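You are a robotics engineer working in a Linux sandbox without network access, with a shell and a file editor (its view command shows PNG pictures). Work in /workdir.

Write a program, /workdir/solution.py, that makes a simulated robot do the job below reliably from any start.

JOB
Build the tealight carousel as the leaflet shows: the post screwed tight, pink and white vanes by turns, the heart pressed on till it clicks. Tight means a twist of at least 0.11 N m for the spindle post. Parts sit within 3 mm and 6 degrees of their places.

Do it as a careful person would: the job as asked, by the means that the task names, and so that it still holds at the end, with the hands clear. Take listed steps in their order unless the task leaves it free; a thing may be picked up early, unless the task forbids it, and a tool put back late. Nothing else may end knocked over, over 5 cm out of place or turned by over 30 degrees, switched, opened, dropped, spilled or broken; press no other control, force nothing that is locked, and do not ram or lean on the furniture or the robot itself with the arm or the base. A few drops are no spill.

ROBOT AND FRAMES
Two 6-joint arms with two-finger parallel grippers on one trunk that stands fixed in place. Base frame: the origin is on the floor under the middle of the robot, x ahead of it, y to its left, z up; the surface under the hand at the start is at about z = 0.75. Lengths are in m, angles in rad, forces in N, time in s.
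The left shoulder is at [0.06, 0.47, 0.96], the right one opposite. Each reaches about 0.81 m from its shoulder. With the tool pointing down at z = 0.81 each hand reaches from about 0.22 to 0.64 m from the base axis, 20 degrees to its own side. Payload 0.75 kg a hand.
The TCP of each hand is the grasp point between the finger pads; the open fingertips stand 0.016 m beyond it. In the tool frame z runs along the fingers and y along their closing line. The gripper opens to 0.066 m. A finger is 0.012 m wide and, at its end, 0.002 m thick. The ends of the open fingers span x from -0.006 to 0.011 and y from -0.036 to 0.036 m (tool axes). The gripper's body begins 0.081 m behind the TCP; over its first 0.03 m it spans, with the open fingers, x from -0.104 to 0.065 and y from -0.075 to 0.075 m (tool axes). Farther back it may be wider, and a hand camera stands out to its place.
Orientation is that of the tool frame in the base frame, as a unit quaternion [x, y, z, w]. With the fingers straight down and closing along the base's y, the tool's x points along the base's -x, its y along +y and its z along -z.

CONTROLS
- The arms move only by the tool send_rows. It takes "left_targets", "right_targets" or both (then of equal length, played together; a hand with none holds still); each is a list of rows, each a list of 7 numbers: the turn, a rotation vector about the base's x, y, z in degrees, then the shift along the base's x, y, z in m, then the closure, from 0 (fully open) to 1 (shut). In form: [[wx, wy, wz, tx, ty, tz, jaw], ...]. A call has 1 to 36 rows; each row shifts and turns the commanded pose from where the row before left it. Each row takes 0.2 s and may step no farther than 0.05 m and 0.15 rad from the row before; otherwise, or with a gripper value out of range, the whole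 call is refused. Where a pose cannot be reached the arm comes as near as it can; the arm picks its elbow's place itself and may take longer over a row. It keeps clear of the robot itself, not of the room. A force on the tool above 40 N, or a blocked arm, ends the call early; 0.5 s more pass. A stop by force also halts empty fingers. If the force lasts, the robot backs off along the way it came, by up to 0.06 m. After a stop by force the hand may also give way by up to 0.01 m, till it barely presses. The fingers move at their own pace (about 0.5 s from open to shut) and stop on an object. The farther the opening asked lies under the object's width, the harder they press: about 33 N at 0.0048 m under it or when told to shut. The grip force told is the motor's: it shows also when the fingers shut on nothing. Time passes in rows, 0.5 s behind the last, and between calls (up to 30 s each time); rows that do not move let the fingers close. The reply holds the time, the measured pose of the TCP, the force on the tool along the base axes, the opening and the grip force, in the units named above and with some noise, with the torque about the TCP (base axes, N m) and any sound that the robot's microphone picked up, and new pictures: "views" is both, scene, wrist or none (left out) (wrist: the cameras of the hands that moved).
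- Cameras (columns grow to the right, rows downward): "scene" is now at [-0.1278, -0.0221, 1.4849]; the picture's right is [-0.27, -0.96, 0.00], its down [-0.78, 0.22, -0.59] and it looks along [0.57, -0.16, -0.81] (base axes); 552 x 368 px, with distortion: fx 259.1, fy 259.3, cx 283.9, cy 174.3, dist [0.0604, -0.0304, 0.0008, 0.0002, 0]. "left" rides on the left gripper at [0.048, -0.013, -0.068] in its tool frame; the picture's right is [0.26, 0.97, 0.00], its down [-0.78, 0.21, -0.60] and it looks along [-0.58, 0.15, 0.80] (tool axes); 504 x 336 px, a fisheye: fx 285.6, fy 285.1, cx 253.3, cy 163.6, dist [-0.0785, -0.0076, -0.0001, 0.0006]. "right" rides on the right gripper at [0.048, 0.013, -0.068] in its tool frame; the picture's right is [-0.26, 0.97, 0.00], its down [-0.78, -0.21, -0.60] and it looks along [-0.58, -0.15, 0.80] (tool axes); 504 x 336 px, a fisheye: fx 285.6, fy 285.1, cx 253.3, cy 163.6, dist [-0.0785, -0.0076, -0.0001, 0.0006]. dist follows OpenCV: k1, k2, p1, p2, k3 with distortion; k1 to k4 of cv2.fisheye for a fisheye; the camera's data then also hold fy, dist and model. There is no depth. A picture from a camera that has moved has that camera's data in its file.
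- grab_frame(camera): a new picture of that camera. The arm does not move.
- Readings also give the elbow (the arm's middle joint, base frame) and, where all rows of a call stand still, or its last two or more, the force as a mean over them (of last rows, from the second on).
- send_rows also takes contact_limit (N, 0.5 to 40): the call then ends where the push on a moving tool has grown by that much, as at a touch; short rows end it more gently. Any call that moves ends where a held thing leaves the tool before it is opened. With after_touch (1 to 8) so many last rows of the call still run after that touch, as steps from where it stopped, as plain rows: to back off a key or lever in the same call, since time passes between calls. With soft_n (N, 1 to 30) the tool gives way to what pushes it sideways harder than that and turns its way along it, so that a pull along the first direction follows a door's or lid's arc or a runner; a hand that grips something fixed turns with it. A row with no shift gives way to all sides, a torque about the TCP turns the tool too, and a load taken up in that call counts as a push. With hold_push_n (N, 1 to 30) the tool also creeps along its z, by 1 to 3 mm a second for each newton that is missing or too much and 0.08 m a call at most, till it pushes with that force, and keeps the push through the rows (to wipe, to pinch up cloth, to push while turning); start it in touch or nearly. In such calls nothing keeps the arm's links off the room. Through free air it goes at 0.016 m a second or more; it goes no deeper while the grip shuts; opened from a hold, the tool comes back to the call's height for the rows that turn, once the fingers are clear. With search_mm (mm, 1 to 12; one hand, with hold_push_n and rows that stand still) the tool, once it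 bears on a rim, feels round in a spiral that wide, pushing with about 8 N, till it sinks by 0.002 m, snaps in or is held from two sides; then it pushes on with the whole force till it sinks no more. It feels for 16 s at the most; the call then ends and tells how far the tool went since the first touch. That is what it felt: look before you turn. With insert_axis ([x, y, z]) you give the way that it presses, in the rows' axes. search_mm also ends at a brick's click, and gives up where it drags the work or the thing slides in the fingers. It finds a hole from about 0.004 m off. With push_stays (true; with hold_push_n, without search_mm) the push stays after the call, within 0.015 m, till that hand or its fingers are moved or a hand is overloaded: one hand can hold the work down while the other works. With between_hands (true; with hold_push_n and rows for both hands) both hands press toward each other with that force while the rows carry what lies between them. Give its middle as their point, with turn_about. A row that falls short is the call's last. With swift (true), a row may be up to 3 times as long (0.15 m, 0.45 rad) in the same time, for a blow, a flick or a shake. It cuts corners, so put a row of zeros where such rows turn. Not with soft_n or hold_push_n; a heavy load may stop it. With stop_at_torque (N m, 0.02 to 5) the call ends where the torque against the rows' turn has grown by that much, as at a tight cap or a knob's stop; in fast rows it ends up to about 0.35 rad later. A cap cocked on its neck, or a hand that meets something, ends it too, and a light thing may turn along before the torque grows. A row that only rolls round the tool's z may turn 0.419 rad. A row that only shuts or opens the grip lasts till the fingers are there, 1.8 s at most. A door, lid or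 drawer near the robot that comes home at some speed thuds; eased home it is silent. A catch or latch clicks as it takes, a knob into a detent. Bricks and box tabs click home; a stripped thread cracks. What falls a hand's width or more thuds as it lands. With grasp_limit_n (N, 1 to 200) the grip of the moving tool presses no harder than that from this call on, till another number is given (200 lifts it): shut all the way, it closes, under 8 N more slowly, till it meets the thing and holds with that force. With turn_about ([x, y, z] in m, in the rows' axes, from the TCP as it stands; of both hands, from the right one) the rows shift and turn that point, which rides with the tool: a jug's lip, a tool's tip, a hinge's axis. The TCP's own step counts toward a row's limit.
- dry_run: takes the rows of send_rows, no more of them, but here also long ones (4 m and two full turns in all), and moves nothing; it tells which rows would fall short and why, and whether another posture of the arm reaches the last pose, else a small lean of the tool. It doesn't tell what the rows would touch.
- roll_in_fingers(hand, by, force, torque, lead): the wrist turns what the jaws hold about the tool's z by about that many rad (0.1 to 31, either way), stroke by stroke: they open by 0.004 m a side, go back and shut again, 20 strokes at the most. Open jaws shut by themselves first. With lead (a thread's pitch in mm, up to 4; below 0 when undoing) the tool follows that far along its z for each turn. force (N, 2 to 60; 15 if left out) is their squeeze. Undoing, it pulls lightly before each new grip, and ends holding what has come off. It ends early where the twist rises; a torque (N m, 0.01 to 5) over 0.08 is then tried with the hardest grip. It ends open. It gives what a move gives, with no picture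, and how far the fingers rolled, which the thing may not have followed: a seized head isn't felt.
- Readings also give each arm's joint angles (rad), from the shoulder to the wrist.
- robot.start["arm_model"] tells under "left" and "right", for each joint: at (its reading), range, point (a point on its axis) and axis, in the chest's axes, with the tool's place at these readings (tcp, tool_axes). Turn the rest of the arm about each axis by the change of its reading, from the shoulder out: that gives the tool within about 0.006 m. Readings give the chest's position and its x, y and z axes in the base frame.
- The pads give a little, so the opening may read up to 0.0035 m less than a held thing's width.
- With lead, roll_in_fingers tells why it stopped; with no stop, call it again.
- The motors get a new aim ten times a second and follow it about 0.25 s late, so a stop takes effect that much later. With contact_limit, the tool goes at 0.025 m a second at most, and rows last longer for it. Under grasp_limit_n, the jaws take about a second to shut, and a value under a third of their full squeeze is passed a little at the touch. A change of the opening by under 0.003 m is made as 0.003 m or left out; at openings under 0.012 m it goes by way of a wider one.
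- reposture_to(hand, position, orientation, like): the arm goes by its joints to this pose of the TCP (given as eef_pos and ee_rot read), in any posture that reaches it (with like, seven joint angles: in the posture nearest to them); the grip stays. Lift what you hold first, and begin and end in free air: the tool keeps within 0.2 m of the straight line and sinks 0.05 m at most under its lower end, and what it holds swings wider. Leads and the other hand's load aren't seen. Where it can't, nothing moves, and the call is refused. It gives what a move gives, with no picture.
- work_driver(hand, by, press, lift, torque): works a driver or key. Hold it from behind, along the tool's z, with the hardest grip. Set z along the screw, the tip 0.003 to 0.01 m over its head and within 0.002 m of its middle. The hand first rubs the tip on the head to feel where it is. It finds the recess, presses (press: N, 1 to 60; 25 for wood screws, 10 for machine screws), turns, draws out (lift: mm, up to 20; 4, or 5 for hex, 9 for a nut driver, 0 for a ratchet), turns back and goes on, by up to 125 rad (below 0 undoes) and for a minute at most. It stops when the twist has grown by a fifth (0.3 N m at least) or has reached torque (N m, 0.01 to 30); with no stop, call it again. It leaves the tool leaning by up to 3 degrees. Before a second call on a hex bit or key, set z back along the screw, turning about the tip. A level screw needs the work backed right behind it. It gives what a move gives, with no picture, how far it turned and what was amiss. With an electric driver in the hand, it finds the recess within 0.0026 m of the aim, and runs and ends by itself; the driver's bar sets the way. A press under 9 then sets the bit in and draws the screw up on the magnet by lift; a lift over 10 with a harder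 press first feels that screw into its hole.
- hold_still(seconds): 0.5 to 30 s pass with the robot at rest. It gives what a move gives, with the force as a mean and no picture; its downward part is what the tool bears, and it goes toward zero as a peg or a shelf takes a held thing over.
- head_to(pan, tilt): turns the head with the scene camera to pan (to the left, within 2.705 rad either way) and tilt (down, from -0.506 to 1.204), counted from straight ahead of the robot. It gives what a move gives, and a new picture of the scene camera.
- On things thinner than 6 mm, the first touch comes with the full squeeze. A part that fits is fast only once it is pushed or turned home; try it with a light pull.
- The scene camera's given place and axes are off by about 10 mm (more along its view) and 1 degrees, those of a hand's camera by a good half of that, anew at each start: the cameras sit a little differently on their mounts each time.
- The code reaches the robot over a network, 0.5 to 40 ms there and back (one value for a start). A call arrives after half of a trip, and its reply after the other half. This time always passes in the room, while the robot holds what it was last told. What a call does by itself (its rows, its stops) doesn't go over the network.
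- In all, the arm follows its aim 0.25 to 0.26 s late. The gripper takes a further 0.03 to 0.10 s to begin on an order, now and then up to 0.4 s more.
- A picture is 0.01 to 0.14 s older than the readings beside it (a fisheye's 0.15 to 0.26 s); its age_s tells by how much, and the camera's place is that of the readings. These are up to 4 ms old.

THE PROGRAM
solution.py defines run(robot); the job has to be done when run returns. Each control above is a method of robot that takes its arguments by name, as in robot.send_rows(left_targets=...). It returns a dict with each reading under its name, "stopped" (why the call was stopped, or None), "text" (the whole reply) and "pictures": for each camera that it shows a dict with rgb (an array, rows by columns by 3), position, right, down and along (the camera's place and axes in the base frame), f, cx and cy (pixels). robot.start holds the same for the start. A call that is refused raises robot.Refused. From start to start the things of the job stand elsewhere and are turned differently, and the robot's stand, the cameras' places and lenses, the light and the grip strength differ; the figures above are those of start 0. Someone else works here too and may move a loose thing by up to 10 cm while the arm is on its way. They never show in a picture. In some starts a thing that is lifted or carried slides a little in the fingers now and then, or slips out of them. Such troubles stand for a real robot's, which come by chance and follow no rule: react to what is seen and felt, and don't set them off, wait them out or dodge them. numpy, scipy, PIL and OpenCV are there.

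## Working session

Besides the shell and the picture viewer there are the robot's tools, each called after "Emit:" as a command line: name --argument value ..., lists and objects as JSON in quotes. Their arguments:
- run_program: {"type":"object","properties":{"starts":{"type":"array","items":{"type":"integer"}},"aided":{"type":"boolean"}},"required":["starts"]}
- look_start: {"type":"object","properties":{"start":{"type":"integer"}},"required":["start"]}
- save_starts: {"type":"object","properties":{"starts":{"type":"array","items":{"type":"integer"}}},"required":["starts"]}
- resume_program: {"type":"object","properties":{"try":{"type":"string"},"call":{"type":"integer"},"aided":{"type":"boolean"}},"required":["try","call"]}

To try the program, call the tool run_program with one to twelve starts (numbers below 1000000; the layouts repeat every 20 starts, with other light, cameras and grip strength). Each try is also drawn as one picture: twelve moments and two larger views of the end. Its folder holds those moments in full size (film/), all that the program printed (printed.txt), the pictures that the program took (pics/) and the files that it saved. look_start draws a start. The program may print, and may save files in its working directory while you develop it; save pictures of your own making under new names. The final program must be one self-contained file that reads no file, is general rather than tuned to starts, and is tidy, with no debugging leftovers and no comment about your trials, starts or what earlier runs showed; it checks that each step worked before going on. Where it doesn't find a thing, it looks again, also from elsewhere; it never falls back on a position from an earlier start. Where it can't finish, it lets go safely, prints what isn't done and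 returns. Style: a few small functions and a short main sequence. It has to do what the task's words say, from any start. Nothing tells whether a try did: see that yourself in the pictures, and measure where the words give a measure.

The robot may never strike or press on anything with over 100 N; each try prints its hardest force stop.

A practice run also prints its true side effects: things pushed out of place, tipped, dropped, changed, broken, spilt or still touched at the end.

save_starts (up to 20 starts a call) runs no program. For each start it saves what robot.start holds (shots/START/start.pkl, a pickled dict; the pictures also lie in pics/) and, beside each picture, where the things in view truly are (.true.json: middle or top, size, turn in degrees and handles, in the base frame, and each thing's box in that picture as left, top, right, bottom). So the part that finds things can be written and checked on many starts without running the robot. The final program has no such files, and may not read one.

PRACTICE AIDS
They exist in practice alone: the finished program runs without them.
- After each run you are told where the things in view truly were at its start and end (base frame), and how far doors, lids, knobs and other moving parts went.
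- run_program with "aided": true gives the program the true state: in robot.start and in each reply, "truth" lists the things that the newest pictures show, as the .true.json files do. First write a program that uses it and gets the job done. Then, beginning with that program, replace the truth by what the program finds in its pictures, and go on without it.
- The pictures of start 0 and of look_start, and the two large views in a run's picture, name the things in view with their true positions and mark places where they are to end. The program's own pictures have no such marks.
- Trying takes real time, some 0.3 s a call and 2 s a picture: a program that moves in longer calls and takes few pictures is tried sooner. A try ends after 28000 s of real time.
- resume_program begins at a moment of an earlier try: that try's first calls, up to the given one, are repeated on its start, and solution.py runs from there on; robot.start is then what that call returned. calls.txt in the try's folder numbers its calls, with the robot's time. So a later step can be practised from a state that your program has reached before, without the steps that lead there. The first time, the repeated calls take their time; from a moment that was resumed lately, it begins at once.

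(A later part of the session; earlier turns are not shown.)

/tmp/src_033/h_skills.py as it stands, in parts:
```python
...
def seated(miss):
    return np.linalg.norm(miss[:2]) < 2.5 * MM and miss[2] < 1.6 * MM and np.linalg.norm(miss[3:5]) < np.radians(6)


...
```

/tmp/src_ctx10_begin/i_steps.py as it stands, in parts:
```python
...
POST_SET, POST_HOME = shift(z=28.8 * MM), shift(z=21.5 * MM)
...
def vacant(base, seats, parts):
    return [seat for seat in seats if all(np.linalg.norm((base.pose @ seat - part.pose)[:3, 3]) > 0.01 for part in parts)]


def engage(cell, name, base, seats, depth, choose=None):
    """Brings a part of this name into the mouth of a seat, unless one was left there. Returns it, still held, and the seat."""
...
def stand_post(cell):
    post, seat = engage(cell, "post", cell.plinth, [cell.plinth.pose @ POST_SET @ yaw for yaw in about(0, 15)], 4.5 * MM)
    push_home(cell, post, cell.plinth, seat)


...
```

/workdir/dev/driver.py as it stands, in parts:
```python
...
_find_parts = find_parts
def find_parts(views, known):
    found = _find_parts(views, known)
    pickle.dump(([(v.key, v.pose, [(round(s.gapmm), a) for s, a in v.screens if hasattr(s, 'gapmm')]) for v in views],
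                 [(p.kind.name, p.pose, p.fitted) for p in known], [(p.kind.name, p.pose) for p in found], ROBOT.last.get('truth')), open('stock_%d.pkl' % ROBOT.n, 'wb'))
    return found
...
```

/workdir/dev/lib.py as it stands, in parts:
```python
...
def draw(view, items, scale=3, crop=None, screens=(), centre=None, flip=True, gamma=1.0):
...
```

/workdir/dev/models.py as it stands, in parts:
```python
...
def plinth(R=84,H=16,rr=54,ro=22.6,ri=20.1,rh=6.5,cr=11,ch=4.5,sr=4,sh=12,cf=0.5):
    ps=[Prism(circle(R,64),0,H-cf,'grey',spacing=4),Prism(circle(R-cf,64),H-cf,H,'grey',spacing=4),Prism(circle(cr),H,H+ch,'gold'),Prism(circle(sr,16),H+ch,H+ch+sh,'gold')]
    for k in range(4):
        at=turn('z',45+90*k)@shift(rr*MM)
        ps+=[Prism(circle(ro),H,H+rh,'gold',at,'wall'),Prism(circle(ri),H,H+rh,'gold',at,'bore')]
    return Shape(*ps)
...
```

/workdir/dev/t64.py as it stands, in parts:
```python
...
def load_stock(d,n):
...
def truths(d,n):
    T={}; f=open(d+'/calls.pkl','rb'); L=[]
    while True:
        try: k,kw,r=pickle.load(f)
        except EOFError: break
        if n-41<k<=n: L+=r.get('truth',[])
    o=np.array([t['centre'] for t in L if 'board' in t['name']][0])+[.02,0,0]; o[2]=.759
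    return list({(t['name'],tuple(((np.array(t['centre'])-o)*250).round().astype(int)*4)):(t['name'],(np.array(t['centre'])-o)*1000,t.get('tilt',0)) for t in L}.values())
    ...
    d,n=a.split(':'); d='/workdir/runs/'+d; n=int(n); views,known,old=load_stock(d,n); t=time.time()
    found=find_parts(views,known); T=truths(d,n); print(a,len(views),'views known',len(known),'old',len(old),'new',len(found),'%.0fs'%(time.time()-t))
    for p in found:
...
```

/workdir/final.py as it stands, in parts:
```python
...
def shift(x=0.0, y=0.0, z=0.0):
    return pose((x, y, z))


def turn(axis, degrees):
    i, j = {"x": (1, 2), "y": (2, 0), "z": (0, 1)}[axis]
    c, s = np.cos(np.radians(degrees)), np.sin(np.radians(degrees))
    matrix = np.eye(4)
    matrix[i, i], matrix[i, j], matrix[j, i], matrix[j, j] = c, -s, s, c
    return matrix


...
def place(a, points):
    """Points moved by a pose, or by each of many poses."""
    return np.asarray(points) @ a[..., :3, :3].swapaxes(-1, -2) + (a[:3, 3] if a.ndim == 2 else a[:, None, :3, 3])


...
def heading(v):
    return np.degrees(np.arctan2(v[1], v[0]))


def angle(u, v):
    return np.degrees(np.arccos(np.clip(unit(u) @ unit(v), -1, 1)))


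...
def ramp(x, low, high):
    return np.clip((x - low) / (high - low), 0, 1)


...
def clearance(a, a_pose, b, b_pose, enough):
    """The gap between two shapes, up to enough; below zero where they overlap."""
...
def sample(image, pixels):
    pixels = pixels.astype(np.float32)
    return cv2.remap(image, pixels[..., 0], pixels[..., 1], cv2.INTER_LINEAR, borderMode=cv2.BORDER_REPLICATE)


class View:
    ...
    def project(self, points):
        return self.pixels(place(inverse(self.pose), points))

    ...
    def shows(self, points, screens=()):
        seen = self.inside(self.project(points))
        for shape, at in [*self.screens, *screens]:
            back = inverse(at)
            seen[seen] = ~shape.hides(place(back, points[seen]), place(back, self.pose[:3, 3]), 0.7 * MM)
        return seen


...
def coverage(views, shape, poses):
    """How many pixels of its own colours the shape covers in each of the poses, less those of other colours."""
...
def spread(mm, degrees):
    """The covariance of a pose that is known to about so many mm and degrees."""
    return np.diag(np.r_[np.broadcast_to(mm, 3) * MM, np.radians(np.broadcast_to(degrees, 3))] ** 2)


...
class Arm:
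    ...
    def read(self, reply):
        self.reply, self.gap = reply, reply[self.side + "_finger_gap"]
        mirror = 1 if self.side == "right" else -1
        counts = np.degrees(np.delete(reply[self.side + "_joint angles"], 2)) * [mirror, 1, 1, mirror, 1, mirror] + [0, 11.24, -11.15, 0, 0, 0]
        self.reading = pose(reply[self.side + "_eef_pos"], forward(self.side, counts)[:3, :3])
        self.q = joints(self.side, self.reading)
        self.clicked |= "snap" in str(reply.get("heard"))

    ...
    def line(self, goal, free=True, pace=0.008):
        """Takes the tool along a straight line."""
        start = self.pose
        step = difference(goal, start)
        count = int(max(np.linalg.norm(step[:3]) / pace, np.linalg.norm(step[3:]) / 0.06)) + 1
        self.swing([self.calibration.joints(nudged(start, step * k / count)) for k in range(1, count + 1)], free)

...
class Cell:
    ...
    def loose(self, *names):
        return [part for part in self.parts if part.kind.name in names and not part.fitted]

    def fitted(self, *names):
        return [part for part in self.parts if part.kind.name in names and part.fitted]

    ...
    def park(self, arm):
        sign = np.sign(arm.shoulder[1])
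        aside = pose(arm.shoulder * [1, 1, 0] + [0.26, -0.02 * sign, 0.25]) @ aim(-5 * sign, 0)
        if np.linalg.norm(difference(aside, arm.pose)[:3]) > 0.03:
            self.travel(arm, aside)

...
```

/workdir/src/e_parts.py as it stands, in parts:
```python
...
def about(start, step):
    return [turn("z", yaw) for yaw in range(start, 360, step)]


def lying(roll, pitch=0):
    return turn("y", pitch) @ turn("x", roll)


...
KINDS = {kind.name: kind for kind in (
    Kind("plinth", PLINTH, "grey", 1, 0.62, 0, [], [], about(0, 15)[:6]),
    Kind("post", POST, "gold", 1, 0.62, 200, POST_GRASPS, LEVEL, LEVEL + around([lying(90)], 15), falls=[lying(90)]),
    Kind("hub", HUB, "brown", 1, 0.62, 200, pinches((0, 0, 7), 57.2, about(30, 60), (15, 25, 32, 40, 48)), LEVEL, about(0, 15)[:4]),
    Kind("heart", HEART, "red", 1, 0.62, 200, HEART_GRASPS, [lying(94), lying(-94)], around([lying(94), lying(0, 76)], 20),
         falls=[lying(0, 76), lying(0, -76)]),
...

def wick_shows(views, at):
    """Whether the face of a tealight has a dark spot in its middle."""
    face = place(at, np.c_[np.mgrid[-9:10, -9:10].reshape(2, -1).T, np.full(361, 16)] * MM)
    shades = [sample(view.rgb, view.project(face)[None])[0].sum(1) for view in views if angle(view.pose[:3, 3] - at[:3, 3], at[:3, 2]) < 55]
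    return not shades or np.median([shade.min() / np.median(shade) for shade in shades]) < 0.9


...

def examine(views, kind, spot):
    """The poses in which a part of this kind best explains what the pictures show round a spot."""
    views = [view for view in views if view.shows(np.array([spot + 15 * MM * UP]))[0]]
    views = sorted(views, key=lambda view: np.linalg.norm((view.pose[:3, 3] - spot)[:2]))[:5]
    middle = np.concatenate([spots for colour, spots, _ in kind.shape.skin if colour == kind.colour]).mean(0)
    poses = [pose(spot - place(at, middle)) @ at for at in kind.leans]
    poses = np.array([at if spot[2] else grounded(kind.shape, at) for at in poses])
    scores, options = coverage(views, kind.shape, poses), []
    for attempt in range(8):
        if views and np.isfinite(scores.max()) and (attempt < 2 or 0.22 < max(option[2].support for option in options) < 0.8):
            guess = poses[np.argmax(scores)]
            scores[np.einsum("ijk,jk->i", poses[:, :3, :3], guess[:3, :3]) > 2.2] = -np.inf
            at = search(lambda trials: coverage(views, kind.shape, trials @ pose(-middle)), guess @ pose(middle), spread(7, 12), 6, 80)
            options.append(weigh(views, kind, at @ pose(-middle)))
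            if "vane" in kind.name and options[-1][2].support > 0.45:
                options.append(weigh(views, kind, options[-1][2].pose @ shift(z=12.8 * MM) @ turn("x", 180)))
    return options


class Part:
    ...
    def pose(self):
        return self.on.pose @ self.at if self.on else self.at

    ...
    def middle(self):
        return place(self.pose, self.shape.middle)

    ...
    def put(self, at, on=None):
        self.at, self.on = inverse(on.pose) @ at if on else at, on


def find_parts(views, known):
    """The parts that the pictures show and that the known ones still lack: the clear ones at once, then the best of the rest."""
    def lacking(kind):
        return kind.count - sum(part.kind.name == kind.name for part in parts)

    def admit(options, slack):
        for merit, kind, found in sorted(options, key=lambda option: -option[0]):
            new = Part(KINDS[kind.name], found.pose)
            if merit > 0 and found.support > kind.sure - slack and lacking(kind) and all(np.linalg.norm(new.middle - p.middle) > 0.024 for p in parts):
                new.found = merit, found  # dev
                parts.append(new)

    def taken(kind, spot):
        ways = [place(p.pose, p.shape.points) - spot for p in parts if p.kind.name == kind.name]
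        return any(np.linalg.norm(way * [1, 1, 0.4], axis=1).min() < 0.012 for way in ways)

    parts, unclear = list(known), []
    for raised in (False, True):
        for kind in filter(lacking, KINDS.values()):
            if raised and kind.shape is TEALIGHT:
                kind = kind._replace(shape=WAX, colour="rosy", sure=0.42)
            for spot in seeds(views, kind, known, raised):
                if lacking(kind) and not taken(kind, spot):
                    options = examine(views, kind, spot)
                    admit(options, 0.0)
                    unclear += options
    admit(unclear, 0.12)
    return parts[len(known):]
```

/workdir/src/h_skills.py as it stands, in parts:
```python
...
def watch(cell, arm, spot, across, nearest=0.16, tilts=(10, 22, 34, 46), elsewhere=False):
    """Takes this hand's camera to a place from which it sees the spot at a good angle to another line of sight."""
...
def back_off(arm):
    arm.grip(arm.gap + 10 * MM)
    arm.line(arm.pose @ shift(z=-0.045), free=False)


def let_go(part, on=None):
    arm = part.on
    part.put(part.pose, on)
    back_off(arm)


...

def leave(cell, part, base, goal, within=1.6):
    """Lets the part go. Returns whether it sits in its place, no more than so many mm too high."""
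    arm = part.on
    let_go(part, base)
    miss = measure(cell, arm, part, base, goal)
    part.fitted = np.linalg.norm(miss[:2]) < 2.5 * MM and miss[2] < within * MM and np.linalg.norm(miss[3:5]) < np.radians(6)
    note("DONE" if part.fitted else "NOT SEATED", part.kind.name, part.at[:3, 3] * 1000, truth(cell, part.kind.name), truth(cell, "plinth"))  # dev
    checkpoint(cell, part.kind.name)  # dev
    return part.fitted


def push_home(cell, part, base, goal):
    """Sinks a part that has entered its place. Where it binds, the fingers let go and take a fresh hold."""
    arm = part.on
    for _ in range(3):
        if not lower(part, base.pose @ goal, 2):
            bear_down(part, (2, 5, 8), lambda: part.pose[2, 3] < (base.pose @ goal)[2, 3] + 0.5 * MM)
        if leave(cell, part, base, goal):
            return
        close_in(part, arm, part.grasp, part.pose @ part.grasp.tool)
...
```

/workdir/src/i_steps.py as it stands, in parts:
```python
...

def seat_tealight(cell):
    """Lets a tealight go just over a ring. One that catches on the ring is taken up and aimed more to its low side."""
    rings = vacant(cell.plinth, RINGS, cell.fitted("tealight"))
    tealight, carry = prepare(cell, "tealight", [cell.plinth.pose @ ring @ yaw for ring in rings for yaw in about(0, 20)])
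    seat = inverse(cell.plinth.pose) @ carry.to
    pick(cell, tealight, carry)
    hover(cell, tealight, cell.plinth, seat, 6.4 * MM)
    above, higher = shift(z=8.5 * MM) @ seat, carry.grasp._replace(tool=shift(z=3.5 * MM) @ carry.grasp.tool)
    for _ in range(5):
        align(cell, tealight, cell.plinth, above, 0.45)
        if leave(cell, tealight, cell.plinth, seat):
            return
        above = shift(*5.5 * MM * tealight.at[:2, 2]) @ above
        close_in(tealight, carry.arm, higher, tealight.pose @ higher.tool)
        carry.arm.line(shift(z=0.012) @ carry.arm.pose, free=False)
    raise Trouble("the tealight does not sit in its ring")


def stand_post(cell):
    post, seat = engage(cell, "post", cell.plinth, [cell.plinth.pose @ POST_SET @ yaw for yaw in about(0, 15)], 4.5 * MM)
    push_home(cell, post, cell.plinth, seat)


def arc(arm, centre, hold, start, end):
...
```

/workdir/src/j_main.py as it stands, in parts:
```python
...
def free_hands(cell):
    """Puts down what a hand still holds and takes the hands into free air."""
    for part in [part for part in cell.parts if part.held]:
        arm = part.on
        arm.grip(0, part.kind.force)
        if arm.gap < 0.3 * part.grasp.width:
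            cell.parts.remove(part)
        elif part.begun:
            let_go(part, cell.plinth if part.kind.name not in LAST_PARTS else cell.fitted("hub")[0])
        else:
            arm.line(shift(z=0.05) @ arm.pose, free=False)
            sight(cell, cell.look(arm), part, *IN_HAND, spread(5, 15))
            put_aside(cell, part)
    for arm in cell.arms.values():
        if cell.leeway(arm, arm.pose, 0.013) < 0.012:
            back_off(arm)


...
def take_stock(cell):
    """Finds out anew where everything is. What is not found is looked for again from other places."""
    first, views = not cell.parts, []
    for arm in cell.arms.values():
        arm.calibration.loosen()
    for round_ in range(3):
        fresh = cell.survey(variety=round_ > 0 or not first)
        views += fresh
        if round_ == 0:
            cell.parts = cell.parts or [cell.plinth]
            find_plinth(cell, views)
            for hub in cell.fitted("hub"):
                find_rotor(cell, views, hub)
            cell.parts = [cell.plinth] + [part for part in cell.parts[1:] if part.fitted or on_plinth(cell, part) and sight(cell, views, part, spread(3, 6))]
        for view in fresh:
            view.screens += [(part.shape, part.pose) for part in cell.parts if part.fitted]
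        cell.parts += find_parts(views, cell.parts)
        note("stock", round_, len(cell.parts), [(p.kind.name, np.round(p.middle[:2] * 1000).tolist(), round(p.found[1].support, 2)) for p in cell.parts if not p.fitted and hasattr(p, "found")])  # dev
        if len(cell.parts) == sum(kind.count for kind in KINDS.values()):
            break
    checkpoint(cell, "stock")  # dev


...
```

```bash
cd /workdir; export OMP_NUM_THREADS=1; python - <<'EOF'
import re
p='/workdir/src/e_parts.py'; s=open(p).read()
a=s.index('def wick_shows'); b=s.index('def examine')
s=s[:a]+'''def wax_shows(views, at):
    """Whether the face of a tealight is rosy or has the dark wick in its middle."""
    face = place(at, np.c_[np.mgrid[-9:10, -9:10].reshape(2, -1).T, np.full(361, 16)] * MM)
    seen = np.array([sample(view.rgb, view.project(face)[None])[0] for view in views if angle(view.pose[:3, 3] - at[:3, 3], at[:3, 2]) < 55])
    return not len(seen) or np.median(seen @ [1, -1, 0]) > 15 or np.any(seen.sum(2).min(1) < 0.88 * np.median(seen.sum(2), 1))


def as_fallen(views, kind, at):
    """The pose of a round part that is not upright, tipped about its own x axis. A tealight that shows no wax leans on its wick."""
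    if kind.name not in ("post", "tealight") or at[2, 2] > 0.98:
        return at
    if kind.name == "tealight" and at[2, 2] > 0.85 and at[2, 3] > 2 * MM and not wax_shows(views, at):
        at = at @ shift(z=16 * MM) @ turn("x", 180)
    return pose(at[:3, 3]) @ turn("z", heading(at[:3, 2]) + 90) @ lying(angle(at[:3, 2], UP))


def weigh(views, kind, guess):
    """The fit from this guess and its merit."""
    found = fit(views, kind.shape, guess, spread(4, 10), (10, 7, 5, 3, 2), [(BOARD, np.eye(4))])
    sunk = ramp(-clearance(kind.shape, found.pose, ROOM, np.eye(4), 0), 0, 4 * MM)
    merit = (1 - 0.7 * sunk) * found.support ** 3 * coverage(views, kind.shape, found.pose[None])[0] / max(len(views), 1)
    return merit, kind, found._replace(pose=as_fallen(views, kind, found.pose))


'''+s[b:]
s=s.replace('''            if merit > 0 and found.support > kind.sure - slack and lacking(kind) and all(np.linalg.norm(new.middle - p.middle) > 0.024 for p in parts):
''','''            buried = np.linalg.norm((new.middle - known[0].middle)[:2]) < 75 * MM and new.middle[2] < 18 * MM
            doubled = any(np.linalg.norm(new.middle - part.middle) < 24 * MM for part in parts)
            if merit > 0 and found.support > kind.sure - slack and lacking(kind) and not buried and not doubled:
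''')
open(p,'w').write(s)
EOF
python dev/t64.py 042_start90:104 042_start90:329 042_start90:644 042_start87:161 042_start86:416 042_start89:304 042_start95:566 042_start95:650 042_start97:964 038_start68:152 038_start72:139 2>&1 | cut -c1-160; grep -a "^\[329.*stock" runs/042_start90/log.txt | cut -c1-500
```

```text
042_start90:104 18 views known 1 old 13 new 13 16s
    tealight [-141.   45.   12.] tilt 1 sup 0.79 | true [-140.   45.   11.] 0
042_start90:329 18 views known 2 old 12 new 12 12s
    tealight [-40. -40.  37.] tilt 30 sup 0.37 | true [-38. -38.  27.] 0
042_start90:644 35 views known 13 old 1 new 1 5s
    tealight [-11. -40.  24.] tilt 19 sup 0.33 | true [-12. -43.  36.] 40
042_start87:161 17 views known 1 old 13 new 13 16s
    tealight [57.  1. 20.] tilt 5 sup 0.32 | true [-39.  38.  35.] 90
042_start86:416 18 views known 2 old 11 new 11 18s
042_start89:304 18 views known 3 old 11 new 11 31s
    tealight [-65. -68.  22.] tilt 43 sup 0.90 | true [-64. -68.  21.] 46
042_start95:566 18 views known 3 old 11 new 11 29s
    tealight [-64.   1. 192.] tilt 57 sup 0.52 | true [-159.   33.   11.] 0
042_start95:650 17 views known 3 old 11 new 11 22s
    tealight [  2.  95. 154.] tilt 43 sup 0.52 | true [-140.  135.   11.] 0
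042_start97:964 18 views known 6 old 8 new 8 3s
    tealight [-202. -118.    9.] tilt 20 sup 0.99 | true [-201. -118.    8.] 20
038_start68:152 17 views known 3 old 11 new 11 34s
    tealight [ -71. -108.   11.] tilt 160 sup 0.74 | true [ -71. -109.   11.] 158
038_start72:139 17 views known 1 old 13 new 13 18s
[329 721s 1210r] stock 0 14 [('post', [90.0, 150.0], np.float32(0.78)), ('hub', [86.0, -161.0], np.float32(0.84)), ('heart', [132.0, -232.0], np.float32(0.81)), ('pink vane', [-34.0, 232.0], np.float32(0.95)), ('pink vane', [-34.0, -170.0], np.float32(0.93)), ('pink vane', [59.0, -357.0], np.float32(0.88)), ('white vane', [-34.0, 170.0], np.float32(0.95)), ('white vane', [18.0, 317.0], np.float32(0.91)), ('white vane', [-44.0, -323.0], np.float32(0.93)), ('tealight', [-140.0, 45.0], np.float32(0
[329 721s 1210r] CHECKPOINT stock
```

```bash
cd /workdir; export OMP_NUM_THREADS=1; cat > dev/t68.py <<'EOF'
exec(open('/workdir/dev/t64.py').read().split("if __name__")[0])
import glob
K=KINDS['tealight']
for f in sorted(glob.glob('/workdir/runs/0[34][0-9]_start*/stock_*.pkl')):
    d=os.path.dirname(f); n=int(f.split('_')[-1][:-4])
    V,known,found,tr=pickle.load(open(f,'rb'))
    if len(V)>20 or n==41 and int(d[-2:])%3 or any(k=='hub' and fit_ for k,a,fit_ in known): continue
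    views,known,old=load_stock(d,n)
    for v in views: v.screens=[s for s in v.screens if s[0] is not TEALIGHT]
    try: TR=truths(d,n)
    except Exception as e: continue
    out=[]
    for ring in RINGS:
        at=known[0].pose@ring; mid=place(at,[0,0,.008])*1000
        c=min((t for t in TR if 'tealight' in t[0]),key=lambda t:np.linalg.norm(t[1]-mid),default=(0,np.zeros(3),0))
        vs=[v for v in views if v.shows(np.array([mid/1000+15*MM*UP]))[0]]
        vs=sorted(vs,key=lambda v:np.linalg.norm((v.pose[:3,3]-mid/1000)[:2]))[:5]
        f1=fit(vs,WAX,at,spread(1.5,6),(5,3,2)); f2=fit(vs,TEALIGHT,at,spread(1.5,6),(5,3,2))
        cov=coverage(vs,WAX,f1.pose[None])[0]/len(vs)
        out.append('%s %.2f/%.2f c%d z%.0f t%.0f'%('IN(%d,%d)'%(c[1][2]-27,c[2]) if np.linalg.norm(c[1]-mid)<10 else '--',f1.support,f2.support,cov,1000*(f1.pose-at)[2,3],angle(f1.pose[:3,2],UP)))
    print(d[-2:],n,' | '.join(out),flush=True)
EOF
timeout 550 python dev/t68.py 2>&1 | awk '{if (c[$1]++<4) print}' | cut -c1-190 | head -60
```

```text
66 165 IN(0,0) 0.53/0.74 c285 z0 t1 | IN(0,0) 0.60/0.60 c685 z1 t6 | IN(4,14) 0.38/0.56 c1054 z5 t15 | -- 0.10/0.12 c-701 z2 t17
66 347 IN(0,0) 0.68/0.76 c1011 z0 t1 | IN(0,0) 0.32/0.53 c900 z-1 t6 | IN(0,0) 0.50/0.52 c1542 z2 t5 | -- 0.09/0.10 c-688 z-0 t15
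66 41 -- 0.18/0.21 c-502 z-0 t19 | -- 0.13/0.11 c-767 z1 t15 | -- 0.24/0.13 c-152 z-3 t10 | -- 0.12/0.03 c-460 z0 t20
67 87 -- 0.14/0.09 c-547 z-4 t10 | -- 0.17/0.13 c-616 z-3 t8 | -- 0.51/0.13 c300 z-7 t13 | -- 0.20/0.02 c-405 z-1 t13
68 1009 IN(0,158) 0.10/0.34 c-534 z3 t14 | IN(0,0) 0.57/0.65 c1191 z-0 t3 | IN(0,0) 0.58/0.56 c1060 z0 t4 | IN(0,0) 0.67/0.72 c580 z0 t1
68 1123 IN(0,158) 0.10/0.36 c-530 z-1 t3 | IN(0,0) 0.51/0.52 c953 z0 t3 | IN(0,0) 0.60/0.60 c913 z-1 t4 | IN(0,0) 0.52/0.69 c325 z-1 t3
68 152 -- 0.17/0.29 c-258 z-1 t15 | IN(0,0) 0.54/0.59 c832 z1 t4 | IN(0,0) 0.53/0.55 c807 z2 t6 | -- 0.06/0.17 c-586 z-3 t11
68 220 -- 0.15/0.44 c-343 z-3 t10 | IN(0,0) 0.50/0.64 c535 z0 t6 | IN(0,0) 0.48/0.61 c145 z0 t5 | -- 0.03/0.32 c-585 z-0 t7
69 145 IN(0,0) 0.58/0.58 c934 z-0 t2 | IN(0,0) 0.47/0.56 c1377 z0 t5 | -- 0.12/0.18 c-265 z2 t8 | -- 0.25/0.17 c-218 z-4 t14
69 41 -- 0.26/0.26 c-19 z-3 t16 | -- 0.17/0.21 c-59 z-4 t11 | -- 0.35/0.21 c542 z-7 t7 | -- 0.18/0.08 c-333 z-0 t19
69 487 IN(0,0) 0.58/0.60 c641 z2 t6 | IN(0,0) 0.64/0.79 c980 z1 t4 | IN(0,0) 0.57/0.67 c1401 z2 t7 | IN(0,0) 0.60/0.67 c904 z-1 t3
69 544 IN(0,0) 0.47/0.54 c1204 z0 t4 | IN(0,0) 0.53/0.61 c1651 z1 t4 | IN(0,0) 0.63/0.81 c1211 z1 t5 | IN(0,0) 0.62/0.71 c756 z-1 t3
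71 268 IN(0,0) 0.57/0.66 c864 z-2 t2 | IN(0,0) 0.44/0.59 c898 z-1 t4 | IN(0,0) 0.56/0.73 c962 z0 t6 | IN(0,0) 0.67/0.70 c930 z-0 t2
71 326 IN(0,0) 0.57/0.68 c1236 z-2 t5 | IN(0,0) 0.43/0.50 c1448 z-1 t4 | IN(0,0) 0.49/0.57 c1510 z1 t6 | IN(0,0) 0.71/0.74 c981 z0 t3
71 446 IN(0,0) 0.50/0.56 c1524 z1 t6 | IN(0,0) 0.42/0.59 c1567 z-0 t2 | IN(0,0) 0.45/0.56 c1883 z1 t5 | IN(0,0) 0.74/0.79 c1326 z0 t5
72 139 -- 0.33/0.51 c40 z-8 t3 | -- 0.16/0.22 c-60 z-4 t8 | -- 0.20/0.69 c-356 z-2 t12 | -- 0.13/0.22 c-436 z3 t20
72 281 -- 0.20/0.43 c-198 z1 t19 | IN(0,0) 0.53/0.62 c1022 z0 t4 | IN(0,0) 0.52/0.55 c696 z1 t4 | IN(0,0) 0.51/0.70 c135 z-0 t2
72 41 -- 0.12/0.25 c-394 z-1 t17 | -- 0.08/0.28 c-652 z-3 t14 | -- 0.00/0.39 c-919 z1 t3 | -- 0.04/0.29 c-555 z1 t5
72 82 -- 0.21/0.30 c-178 z-5 t11 | -- 0.05/0.39 c-710 z0 t5 | -- 0.04/0.61 c-954 z0 t6 | -- 0.06/0.24 c-619 z-2 t9
73 280 IN(0,0) 0.69/0.72 c723 z0 t3 | IN(0,0) 0.47/0.55 c887 z-1 t4 | IN(0,0) 0.49/0.62 c1632 z-1 t5 | IN(0,0) 0.59/0.70 c1146 z-0 t3
86 105 -- 0.19/0.27 c-132 z0 t18 | IN(0,0) 0.61/0.47 c1329 z1 t3 | -- 0.08/0.73 c-140 z-1 t4 | -- 0.18/0.31 c-253 z0 t19
86 146 -- 0.14/0.75 c-367 z-1 t15 | IN(0,0) 0.64/0.75 c1149 z-1 t8 | -- 0.10/0.76 c-491 z-2 t12 | -- 0.02/0.40 c-485 z-0 t4
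86 277 -- 0.10/0.32 c-521 z-2 t14 | -- 0.16/0.46 c-464 z0 t14 | -- 0.31/0.71 c157 z-7 t9 | IN(0,0) 0.60/0.74 c1124 z0 t4
86 416 -- 0.16/0.26 c-210 z-3 t17 | -- 0.16/0.58 c-366 z-4 t9 | -- 0.14/0.64 c-303 z1 t9 | IN(0,0) 0.58/0.63 c986 z1 t3
87 100 -- 0.21/0.19 c-60 z2 t19 | -- 0.21/0.16 c-241 z-0 t19 | -- 0.17/0.29 c-120 z0 t10 | -- 0.10/0.16 c-132 z2 t19
87 161 -- 0.31/0.13 c63 z-7 t6 | -- 0.17/0.13 c322 z-2 t5 | -- 0.30/0.29 c400 z-7 t8 | -- 0.21/0.17 c-146 z-0 t22
87 275 -- 0.20/0.10 c-300 z-4 t12 | -- 0.14/0.20 c69 z-2 t8 | IN(0,0) 0.55/0.63 c1334 z-1 t3 | IN(0,0) 0.68/0.76 c989 z-1 t4
87 393 -- 0.17/0.04 c-201 z0 t24 | -- 0.20/0.19 c464 z2 t7 | IN(0,0) 0.50/0.65 c1359 z0 t4 | IN(0,0) 0.69/0.73 c685 z0 t1
88 1073 IN(0,0) 0.60/0.71 c626 z1 t4 | IN(0,0) 0.48/0.57 c1138 z0 t4 | IN(0,0) 0.44/0.51 c1475 z-0 t5 | IN(0,0) 0.55/0.63 c776 z0 t1
88 1132 IN(0,0) 0.59/0.64 c527 z0 t3 | IN(0,0) 0.49/0.48 c1616 z1 t6 | IN(0,0) 0.53/0.59 c1190 z1 t4 | IN(0,0) 0.49/0.57 c238 z-0 t1
88 1175 IN(0,0) 0.61/0.61 c698 z0 t2 | IN(0,0) 0.60/0.56 c1420 z1 t7 | IN(0,0) 0.60/0.59 c1148 z0 t6 | IN(0,0) 0.69/0.71 c688 z-0 t1
88 141 -- 0.26/0.23 c-121 z2 t17 | IN(5,16) 0.40/0.44 c925 z1 t6 | -- 0.25/0.36 c52 z-3 t7 | -- 0.19/0.32 c54 z-1 t18
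89 103 IN(4,14) 0.76/0.75 c998 z5 t16 | -- 0.09/0.46 c53 z-2 t6 | -- 0.22/0.26 c-3 z-4 t12 | -- 0.20/0.23 c-177 z-2 t17
89 174 -- 0.25/0.27 c-155 z-1 t23 | -- 0.13/0.42 c-332 z-1 t10 | -- 0.12/0.30 c-165 z1 t7 | -- 0.24/0.19 c-165 z-2 t16
89 304 -- 0.21/0.38 c256 z-4 t17 | IN(0,0) 0.61/0.66 c1118 z0 t1 | IN(0,0) 0.58/0.62 c1624 z-1 t6 | -- 0.05/0.30 c-362 z2 t11
90 104 -- 0.33/0.32 c231 z-4 t13 | IN(4,14) 0.39/0.41 c1301 z5 t13 | -- 0.23/0.19 c284 z-2 t13 | -- 0.14/0.13 c-203 z-0 t21
90 150 -- 0.39/0.33 c407 z-9 t3 | IN(4,14) 0.36/0.39 c908 z5 t9 | -- 0.50/0.56 c637 z-10 t8 | -- 0.31/0.21 c270 z0 t27
90 267 -- 0.49/0.30 c568 z-9 t5 | IN(0,0) 0.50/0.57 c1346 z-1 t7 | -- 0.28/0.27 c194 z-4 t5 | -- 0.19/0.25 c-72 z-1 t20
90 329 -- 0.44/0.31 c269 z-9 t6 | IN(0,0) 0.46/0.61 c1354 z-1 t7 | IN(0,0) 0.40/0.50 c1219 z-1 t0 | -- 0.09/0.22 c-303 z-1 t7
91 116 -- 0.18/0.08 c-25 z3 t23 | -- 0.21/0.21 c-76 z-1 t15 | -- 0.36/0.44 c425 z-9 t2 | -- 0.21/0.19 c-72 z1 t20
91 255 -- 0.29/0.21 c-21 z-5 t15 | IN(0,0) 0.54/0.60 c907 z-1 t4 | IN(0,0) 0.49/0.55 c930 z-1 t5 | IN(0,0) 0.63/0.68 c634 z-0 t3
91 395 IN(0,0) 0.64/0.64 c950 z0 t4 | IN(0,0) 0.57/0.65 c1117 z-1 t5 | IN(0,0) 0.43/0.59 c1200 z-0 t3 | IN(0,0) 0.73/0.78 c798 z0 t1
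91 452 IN(0,0) 0.72/0.75 c1002 z0 t1 | IN(0,0) 0.47/0.64 c1330 z-0 t4 | IN(0,0) 0.42/0.46 c1476 z2 t7 | IN(0,0) 0.65/0.72 c837 z-1 t2
93 221 -- 0.23/0.46 c-182 z-3 t10 | IN(0,0) 0.54/0.55 c1151 z0 t0 | IN(0,0) 0.50/0.54 c1447 z1 t7 | IN(0,0) 0.66/0.68 c796 z0 t4
93 41 -- 0.22/0.32 c-204 z-3 t17 | -- 0.14/0.27 c-449 z-1 t16 | -- 0.21/0.51 c-106 z-5 t10 | -- 0.05/0.05 c-515 z0 t6
95 104 -- 0.32/0.16 c102 z-2 t23 | -- 0.29/0.05 c100 z-6 t8 | -- 0.06/0.20 c-595 z-1 t7 | -- 0.08/0.12 c-662 z1 t15
95 220 -- 0.40/0.25 c95 z-4 t15 | -- 0.13/0.11 c-262 z-3 t11 | -- 0.09/0.14 c-414 z0 t11 | -- 0.03/0.16 c-561 z0 t15
96 128 -- 0.21/0.19 c-36 z1 t21 | -- 0.18/0.30 c-308 z-0 t24 | -- 0.21/0.37 c6 z-1 t19 | -- 0.16/0.20 c-163 z-1 t14
96 188 -- 0.13/0.24 c-362 z1 t19 | -- 0.08/0.11 c-517 z-3 t7 | -- 0.03/0.19 c-1048 z1 t7 | -- 0.03/0.29 c-927 z2 t10
96 308 -- 0.35/0.28 c171 z-5 t11 | -- 0.21/0.34 c-59 z-2 t20 | -- 0.27/0.47 c-12 z-7 t10 | -- 0.28/0.25 c-155 z2 t28
96 41 -- 0.13/0.24 c-376 z-2 t13 | -- 0.08/0.27 c-454 z-4 t7 | -- 0.17/0.37 c-248 z-1 t17 | -- 0.19/0.28 c-317 z0 t22
97 100 -- 0.08/0.17 c-382 z-1 t20 | -- 0.15/0.29 c-489 z-3 t12 | -- 0.16/0.04 c-425 z-1 t20 | -- 0.05/0.01 c-687 z0 t13
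```

```bash
cd /workdir; export OMP_NUM_THREADS=1; python - <<'EOF'
p='/workdir/src/e_parts.py'; s=open(p).read()
s=s.replace('''def examine(views, kind, spot):
    """The poses in which a part of this kind best explains what the pictures show round a spot."""
    views = [view for view in views if view.shows(np.array([spot + 15 * MM * UP]))[0]]
    views = sorted(views, key=lambda view: np.linalg.norm((view.pose[:3, 3] - spot)[:2]))[:5]
''','''def best_views(views, spot):
    views = [view for view in views if view.shows(np.array([spot + 15 * MM * UP]))[0]]
    return sorted(views, key=lambda view: np.linalg.norm((view.pose[:3, 3] - spot)[:2]))[:5]


def in_rings(views, plinth):
    """The fits of the tealights that may have fallen into the rings, with their merits."""
    fits = [fit(best_views(views, at[:3, 3]), WAX, at, spread(1.5, 6), (5, 3, 2)) for at in plinth.pose @ np.array(RINGS)]
    kind = KINDS["tealight"]._replace(sure=0.35)
    return [(found.support, kind, found) for found in fits if found.pose[2, 3] > 13 * MM and found.pose[2, 2] > 0.94]


def examine(views, kind, spot):
    """The poses in which a part of this kind best explains what the pictures show round a spot."""
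    views = best_views(views, spot)
''')
s=s.replace('''def find_parts(views, known):
    """The parts that the pictures show and that the known ones still lack: the clear ones at once, then the best of the rest."""
''','''def find_parts(views, known, fallen):
    """The parts that the pictures show and that the known ones still lack: the clear ones at once, then the best of the rest.

    Where something may have fallen, they are also looked for on what is built.
    """
''')
s=s.replace('''    for raised in (False, True):
        for kind in filter(lacking, KINDS.values()):
            if raised and kind.shape is TEALIGHT:
                kind = kind._replace(shape=WAX, colour="rosy", sure=0.42)
''','''    for raised in (False, True)[:1 + fallen]:
        for kind in filter(lacking, KINDS.values()):
            if raised and kind.shape is TEALIGHT:
                admit(in_rings(views, known[0]), 0.0)
                kind = kind._replace(shape=WAX, colour="rosy", sure=0.54)
''')
open(p,'w').write(s)

p='/workdir/src/j_main.py'
for p in ('/workdir/src/i_steps.py','/workdir/src/j_main.py'):
    s=open(p).read()
    s=s.replace("find_parts(views, cell.parts)","find_parts(views, cell.parts, fallen=not first)")
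    s=s.replace('''        if arm.gap < 0.3 * part.grasp.width:
            cell.parts.remove(part)
''','''        if arm.gap < 0.3 * part.grasp.width:
            cell.parts.remove(part)
            back_off(arm)
            arm.line(shift(z=0.03) @ arm.pose, free=False)
''')
    s=s.replace('''def seat_tealight(cell):
    """Lets a tealight go just over a ring. One that catches on the ring is taken up and aimed more to its low side."""
    rings = vacant(cell.plinth, RINGS, cell.fitted("tealight"))
''','''def fallen_in(cell, name, seats):
    """Whether a part of this name has fallen into one of these seats on the plinth and sits there as it should."""
    for part, seat in itertools.product(cell.loose(name), seats):
        if np.linalg.norm((part.pose - cell.plinth.pose @ seat)[:3, 3]) < 4 * MM:
            first, second = cell.arms.values()
            cell.park(second)
            watch(cell, first, part.middle, [1, 0, 0])
            watch(cell, second, part.middle, first.eye - part.middle)
            part.put(part.pose, cell.plinth)
            return seated(cell, first, part, cell.plinth, seat)
    return False


def seat_tealight(cell):
    """Lets a tealight go just over a ring. One that catches on the ring is taken up and aimed more to its low side."""
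    rings = vacant(cell.plinth, RINGS, cell.fitted("tealight"))
    if fallen_in(cell, "tealight", rings):
        return
''')
    s=s.replace('''def stand_post(cell):
    post, seat = engage(cell, "post", cell.plinth, [cell.plinth.pose @ POST_SET @ yaw for yaw in about(0, 15)], 4.5 * MM)
    push_home(cell, post, cell.plinth, seat)
''','''def stand_post(cell):
    if not fallen_in(cell, "post", [POST_SET]):
        post, seat = engage(cell, "post", cell.plinth, [cell.plinth.pose @ POST_SET @ yaw for yaw in about(0, 15)], 4.5 * MM)
        push_home(cell, post, cell.plinth, seat)
''')
    open(p,'w').write(s)

p='/workdir/src/h_skills.py'; s=open(p).read()
s=s.replace('''def leave(cell, part, base, goal, within=1.6):
    """Lets the part go. Returns whether it sits in its place, no more than so many mm too high."""
    arm = part.on
    let_go(part, base)
    miss = measure''','''def seated(cell, arm, part, base, goal, within=1.6):
    """Whether the part sits in its place, no more than so many mm too high."""
    miss = measure''')
s=s.replace('''    return part.fitted


def push_home''','''    return part.fitted


def leave(cell, part, base, goal, within=1.6):
    """Lets the part go. Returns whether it sits in its place."""
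    arm = part.on
    let_go(part, base)
    return seated(cell, arm, part, base, goal, within)


def push_home''')
open(p,'w').write(s)
EOF
sed -i 's/found=find_parts(views,known)/found=find_parts(views,known,True)/' dev/t64.py
sed -i 's/^def find_parts(views, known):/def find_parts(views, known, fallen):/; s/found = _find_parts(views, known)/found = _find_parts(views, known, fallen)/' dev/driver.py
grep -n "find_parts" dev/*.py | cut -c1-120 | head; python dev/t64.py 042_start90:104 042_start90:329 042_start90:150 042_start90:267 042_start90:644 042_start87:161 042_start86:560 042_start91:255 042_start88:141 042_start89:103 042_start95:104 042_start95:220 2>&1 | cut -c1-160
```

```text
dev/driver.py:36:_find_parts = find_parts
dev/driver.py:37:def find_parts(views, known, fallen):
dev/driver.py:38:    found = _find_parts(views, known, fallen)
dev/t22.py:4:    V=views_of(n); T,c=truth_of(n); t0=time.time(); P=find_parts(V,[]); out=[]
dev/t64.py:28:    found=find_parts(views,known,True); T=truths(d,n); print(a,len(views),'views known',len(known),'old',l
042_start90:104 18 views known 1 old 13 new 13 13s
    tealight [-141.   45.   12.] tilt 1 sup 0.79 | true [-140.   45.   11.] 0
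042_start90:329 18 views known 2 old 12 new 12 11s
    tealight [-39. -39.  27.] tilt 0 sup 0.40 | true [-38. -38.  27.] 0
042_start90:150 18 views known 2 old 12 new 12 11s
042_start90:267 17 views known 2 old 12 new 12 14s
042_start90:644 35 views known 13 old 1 new 0 5s
042_start87:161 17 views known 1 old 13 new 13 15s
    tealight [-39.  38.  35.] tilt 86 sup 0.56 | true [-39.  38.  35.] 90
042_start86:560 18 views known 2 old 11 new 11 20s
    tealight [-72. -61.  22.] tilt 47 sup 0.86 | true [-71. -60.  21.] 48
042_start91:255 18 views known 3 old 11 new 11 15s
042_start88:141 17 views known 1 old 13 new 13 15s
    tealight [-38.  37.  34.] tilt 14 sup 0.41 | true [-37.  36.  32.] 16
042_start89:103 18 views known 1 old 13 new 13 31s
042_start95:104 18 views known 1 old 12 new 13 27s
    heart [-146. -191.    3.] tilt 90 sup 0.83 | true [-144. -183.    8.] 95
    post [-0.  1. 87.] tilt 0 sup 0.50 | true [ 0.  0. 98.] 0
042_start95:220 17 views known 1 old 12 new 13 19s
    post [-1. -0. 98.] tilt 0 sup 0.70 | true [ 0.  0. 98.] 0
```

```bash
cd /workdir; export OMP_NUM_THREADS=1; rm -f v/*.png; ls runs/042_start91/stock_*; cat > dev/t69.py <<'EOF'
exec(open('/workdir/dev/t64.py').read().split("if __name__")[0])
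views,known,old=load_stock('/workdir/runs/042_start91',int(sys.argv[1]))
spot=np.array([.104,-.12,.009])
vs=best_views(views,spot)[:4]
ims=[draw(v,[(WAX,pose([1,1,1]))],scale=3,crop=(300,260),centre=spot) for v in vs]
cv2.imwrite('v/a.png',np.hstack(ims))
print([(round(o[0]),round(float(o[2].support),2),(o[2].pose[:3,3]*1000).round()) for o in examine(views,KINDS['hub'],spot*[1,1,0])])
EOF
python dev/t69.py 793
```

```text
runs/042_start91/stock_1031.pkl
runs/042_start91/stock_116.pkl
runs/042_start91/stock_255.pkl
runs/042_start91/stock_395.pkl
runs/042_start91/stock_41.pkl
runs/042_start91/stock_452.pkl
runs/042_start91/stock_713.pkl
runs/042_start91/stock_753.pkl
runs/042_start91/stock_793.pkl
runs/042_start91/stock_831.pkl
runs/042_start91/stock_871.pkl
runs/042_start91/stock_911.pkl
runs/042_start91/stock_951.pkl
runs/042_start91/stock_991.pkl
[(38, 0.3, array([ 101., -119.,    8.]))]
```

View /workdir/v/a.png

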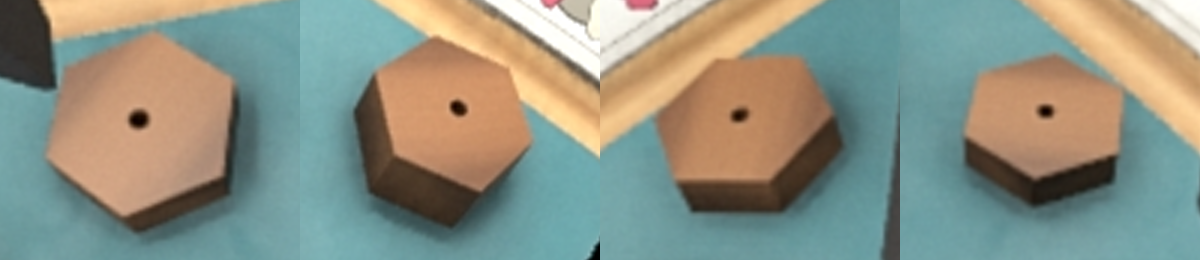

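```bash
cd /workdir; for r in runs/039_start*; do echo "$r: $(cat $r/printed.txt | tr '\n' '|' | cut -c1-260) $(wc -l < $r/calls.txt) $(tail -1 $r/calls.txt | cut -d' ' -f2)"; done; cat src/a_geometry.py; awk '{print length}' final.py | sort -n | tail -30 | tr '\n' ' '
```

```text
runs/039_start74: Trouble with the heart pressed on: the right arm was stopped in row 9 (right hand): the held thing left the tool; the commanded pose is now the measured one|Trouble with the heart pressed on: the fingers missed the heart|Trouble with the heart pressed on: the  1224 2564.0
runs/039_start75: The carousel is built.| 905 1922.4
runs/039_start76: The carousel is built.| 953 2076.9
runs/039_start77: The carousel is built.| 904 1949.9
runs/039_start78: The carousel is built.| 872 1861.5
runs/039_start79: The carousel is built.| 944 1985.2
runs/039_start80: The carousel is built.| 1043 2213.1
runs/039_start81: The carousel is built.| 934 1970.2
runs/039_start82: The carousel is built.| 921 1913.1
runs/039_start83: The carousel is built.| 960 1947.0
runs/039_start84: Trouble with the hub on the spindle: the hub is not where it should be|The carousel is built.| 892 1956.8
runs/039_start85: Trouble with a tealight in its ring: the tealight is not where it should be|Trouble with the heart pressed on: the heart or the hub is not where it should be|The carousel is built.| 1032 2227.7
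import contextlib
import copy
import itertools
from collections import namedtuple
from functools import cached_property, lru_cache, partial

import cv2
import numpy as np
from scipy.spatial import ConvexHull
from scipy.spatial.transform import Rotation

MM = 0.001
UP = np.array([0.0, 0.0, 1.0])
RANDOM = np.random.default_rng(1)


class Trouble(Exception):
    """A step did not come off as planned."""


# ---------------------------------------------------------------- poses (4 x 4 matrices, angles in degrees)

def pose(position=(0, 0, 0), rotation=None):
    matrix = np.eye(4)
    matrix[:3, 3] = position
    if rotation is not None:
        matrix[:3, :3] = rotation
    return matrix


def shift(x=0.0, y=0.0, z=0.0):
    return pose((x, y, z))


def turn(axis, degrees):
    i, j = {"x": (1, 2), "y": (2, 0), "z": (0, 1)}[axis]
    c, s = np.cos(np.radians(degrees)), np.sin(np.radians(degrees))
    matrix = np.eye(4)
    matrix[i, i], matrix[i, j], matrix[j, i], matrix[j, j] = c, -s, s, c
    return matrix


def inverse(a):
    return pose(-a[:3, :3].T @ a[:3, 3], a[:3, :3].T)


def place(a, points):
    """Points moved by a pose, or by each of many poses."""
    return np.asarray(points) @ a[..., :3, :3].swapaxes(-1, -2) + (a[:3, 3] if a.ndim == 2 else a[:, None, :3, 3])


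def nudged(a, step):
    """The pose shifted by step[:3] and turned about its own origin by the rotation vector step[3:]."""
    return pose(a[:3, 3] + step[:3], cv2.Rodrigues(np.array(step[3:], float))[0] @ a[:3, :3])


def search(score, guess, doubt, rounds=7, count=200):
    """The pose with the highest score, found by drawing poses ever closer round the best ones so far."""
    mean = np.zeros(6)
    for _ in range(rounds):
        steps, poses = RANDOM.multivariate_normal(mean, doubt, count), np.tile(guess, (count, 1, 1))
        poses[:, :3, :3] = Rotation.from_rotvec(steps[:, 3:]).as_matrix() @ guess[:3, :3]
        poses[:, :3, 3] += steps[:, :3]
        best = steps[np.argsort(-score(poses))[:count // 8]]
        mean, doubt = best.mean(0), 0.8 * np.cov(best.T) + 0.2 * doubt
    return nudged(guess, mean)


def difference(a, b):
    """The step that nudges b into a."""
    return np.r_[a[:3, 3] - b[:3, 3], Rotation.from_matrix(a[:3, :3] @ b[:3, :3].T).as_rotvec()]


def unit(v):
    return v / np.maximum(np.linalg.norm(v, axis=-1, keepdims=True), 1e-12)


def heading(v):
    return np.degrees(np.arctan2(v[1], v[0]))


def angle(u, v):
    return np.degrees(np.arccos(np.clip(unit(u) @ unit(v), -1, 1)))


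def wrap(degrees, period=360.0):
    return (degrees + period / 2) % period - period / 2


def ramp(x, low, high):
    return np.clip((x - low) / (high - low), 0, 1)
135 135 136 136 137 137 138 138 138 139 139 140 140 141 141 141 142 142 143 145 146 147 147 148 148 148 148 149 151 157 
```

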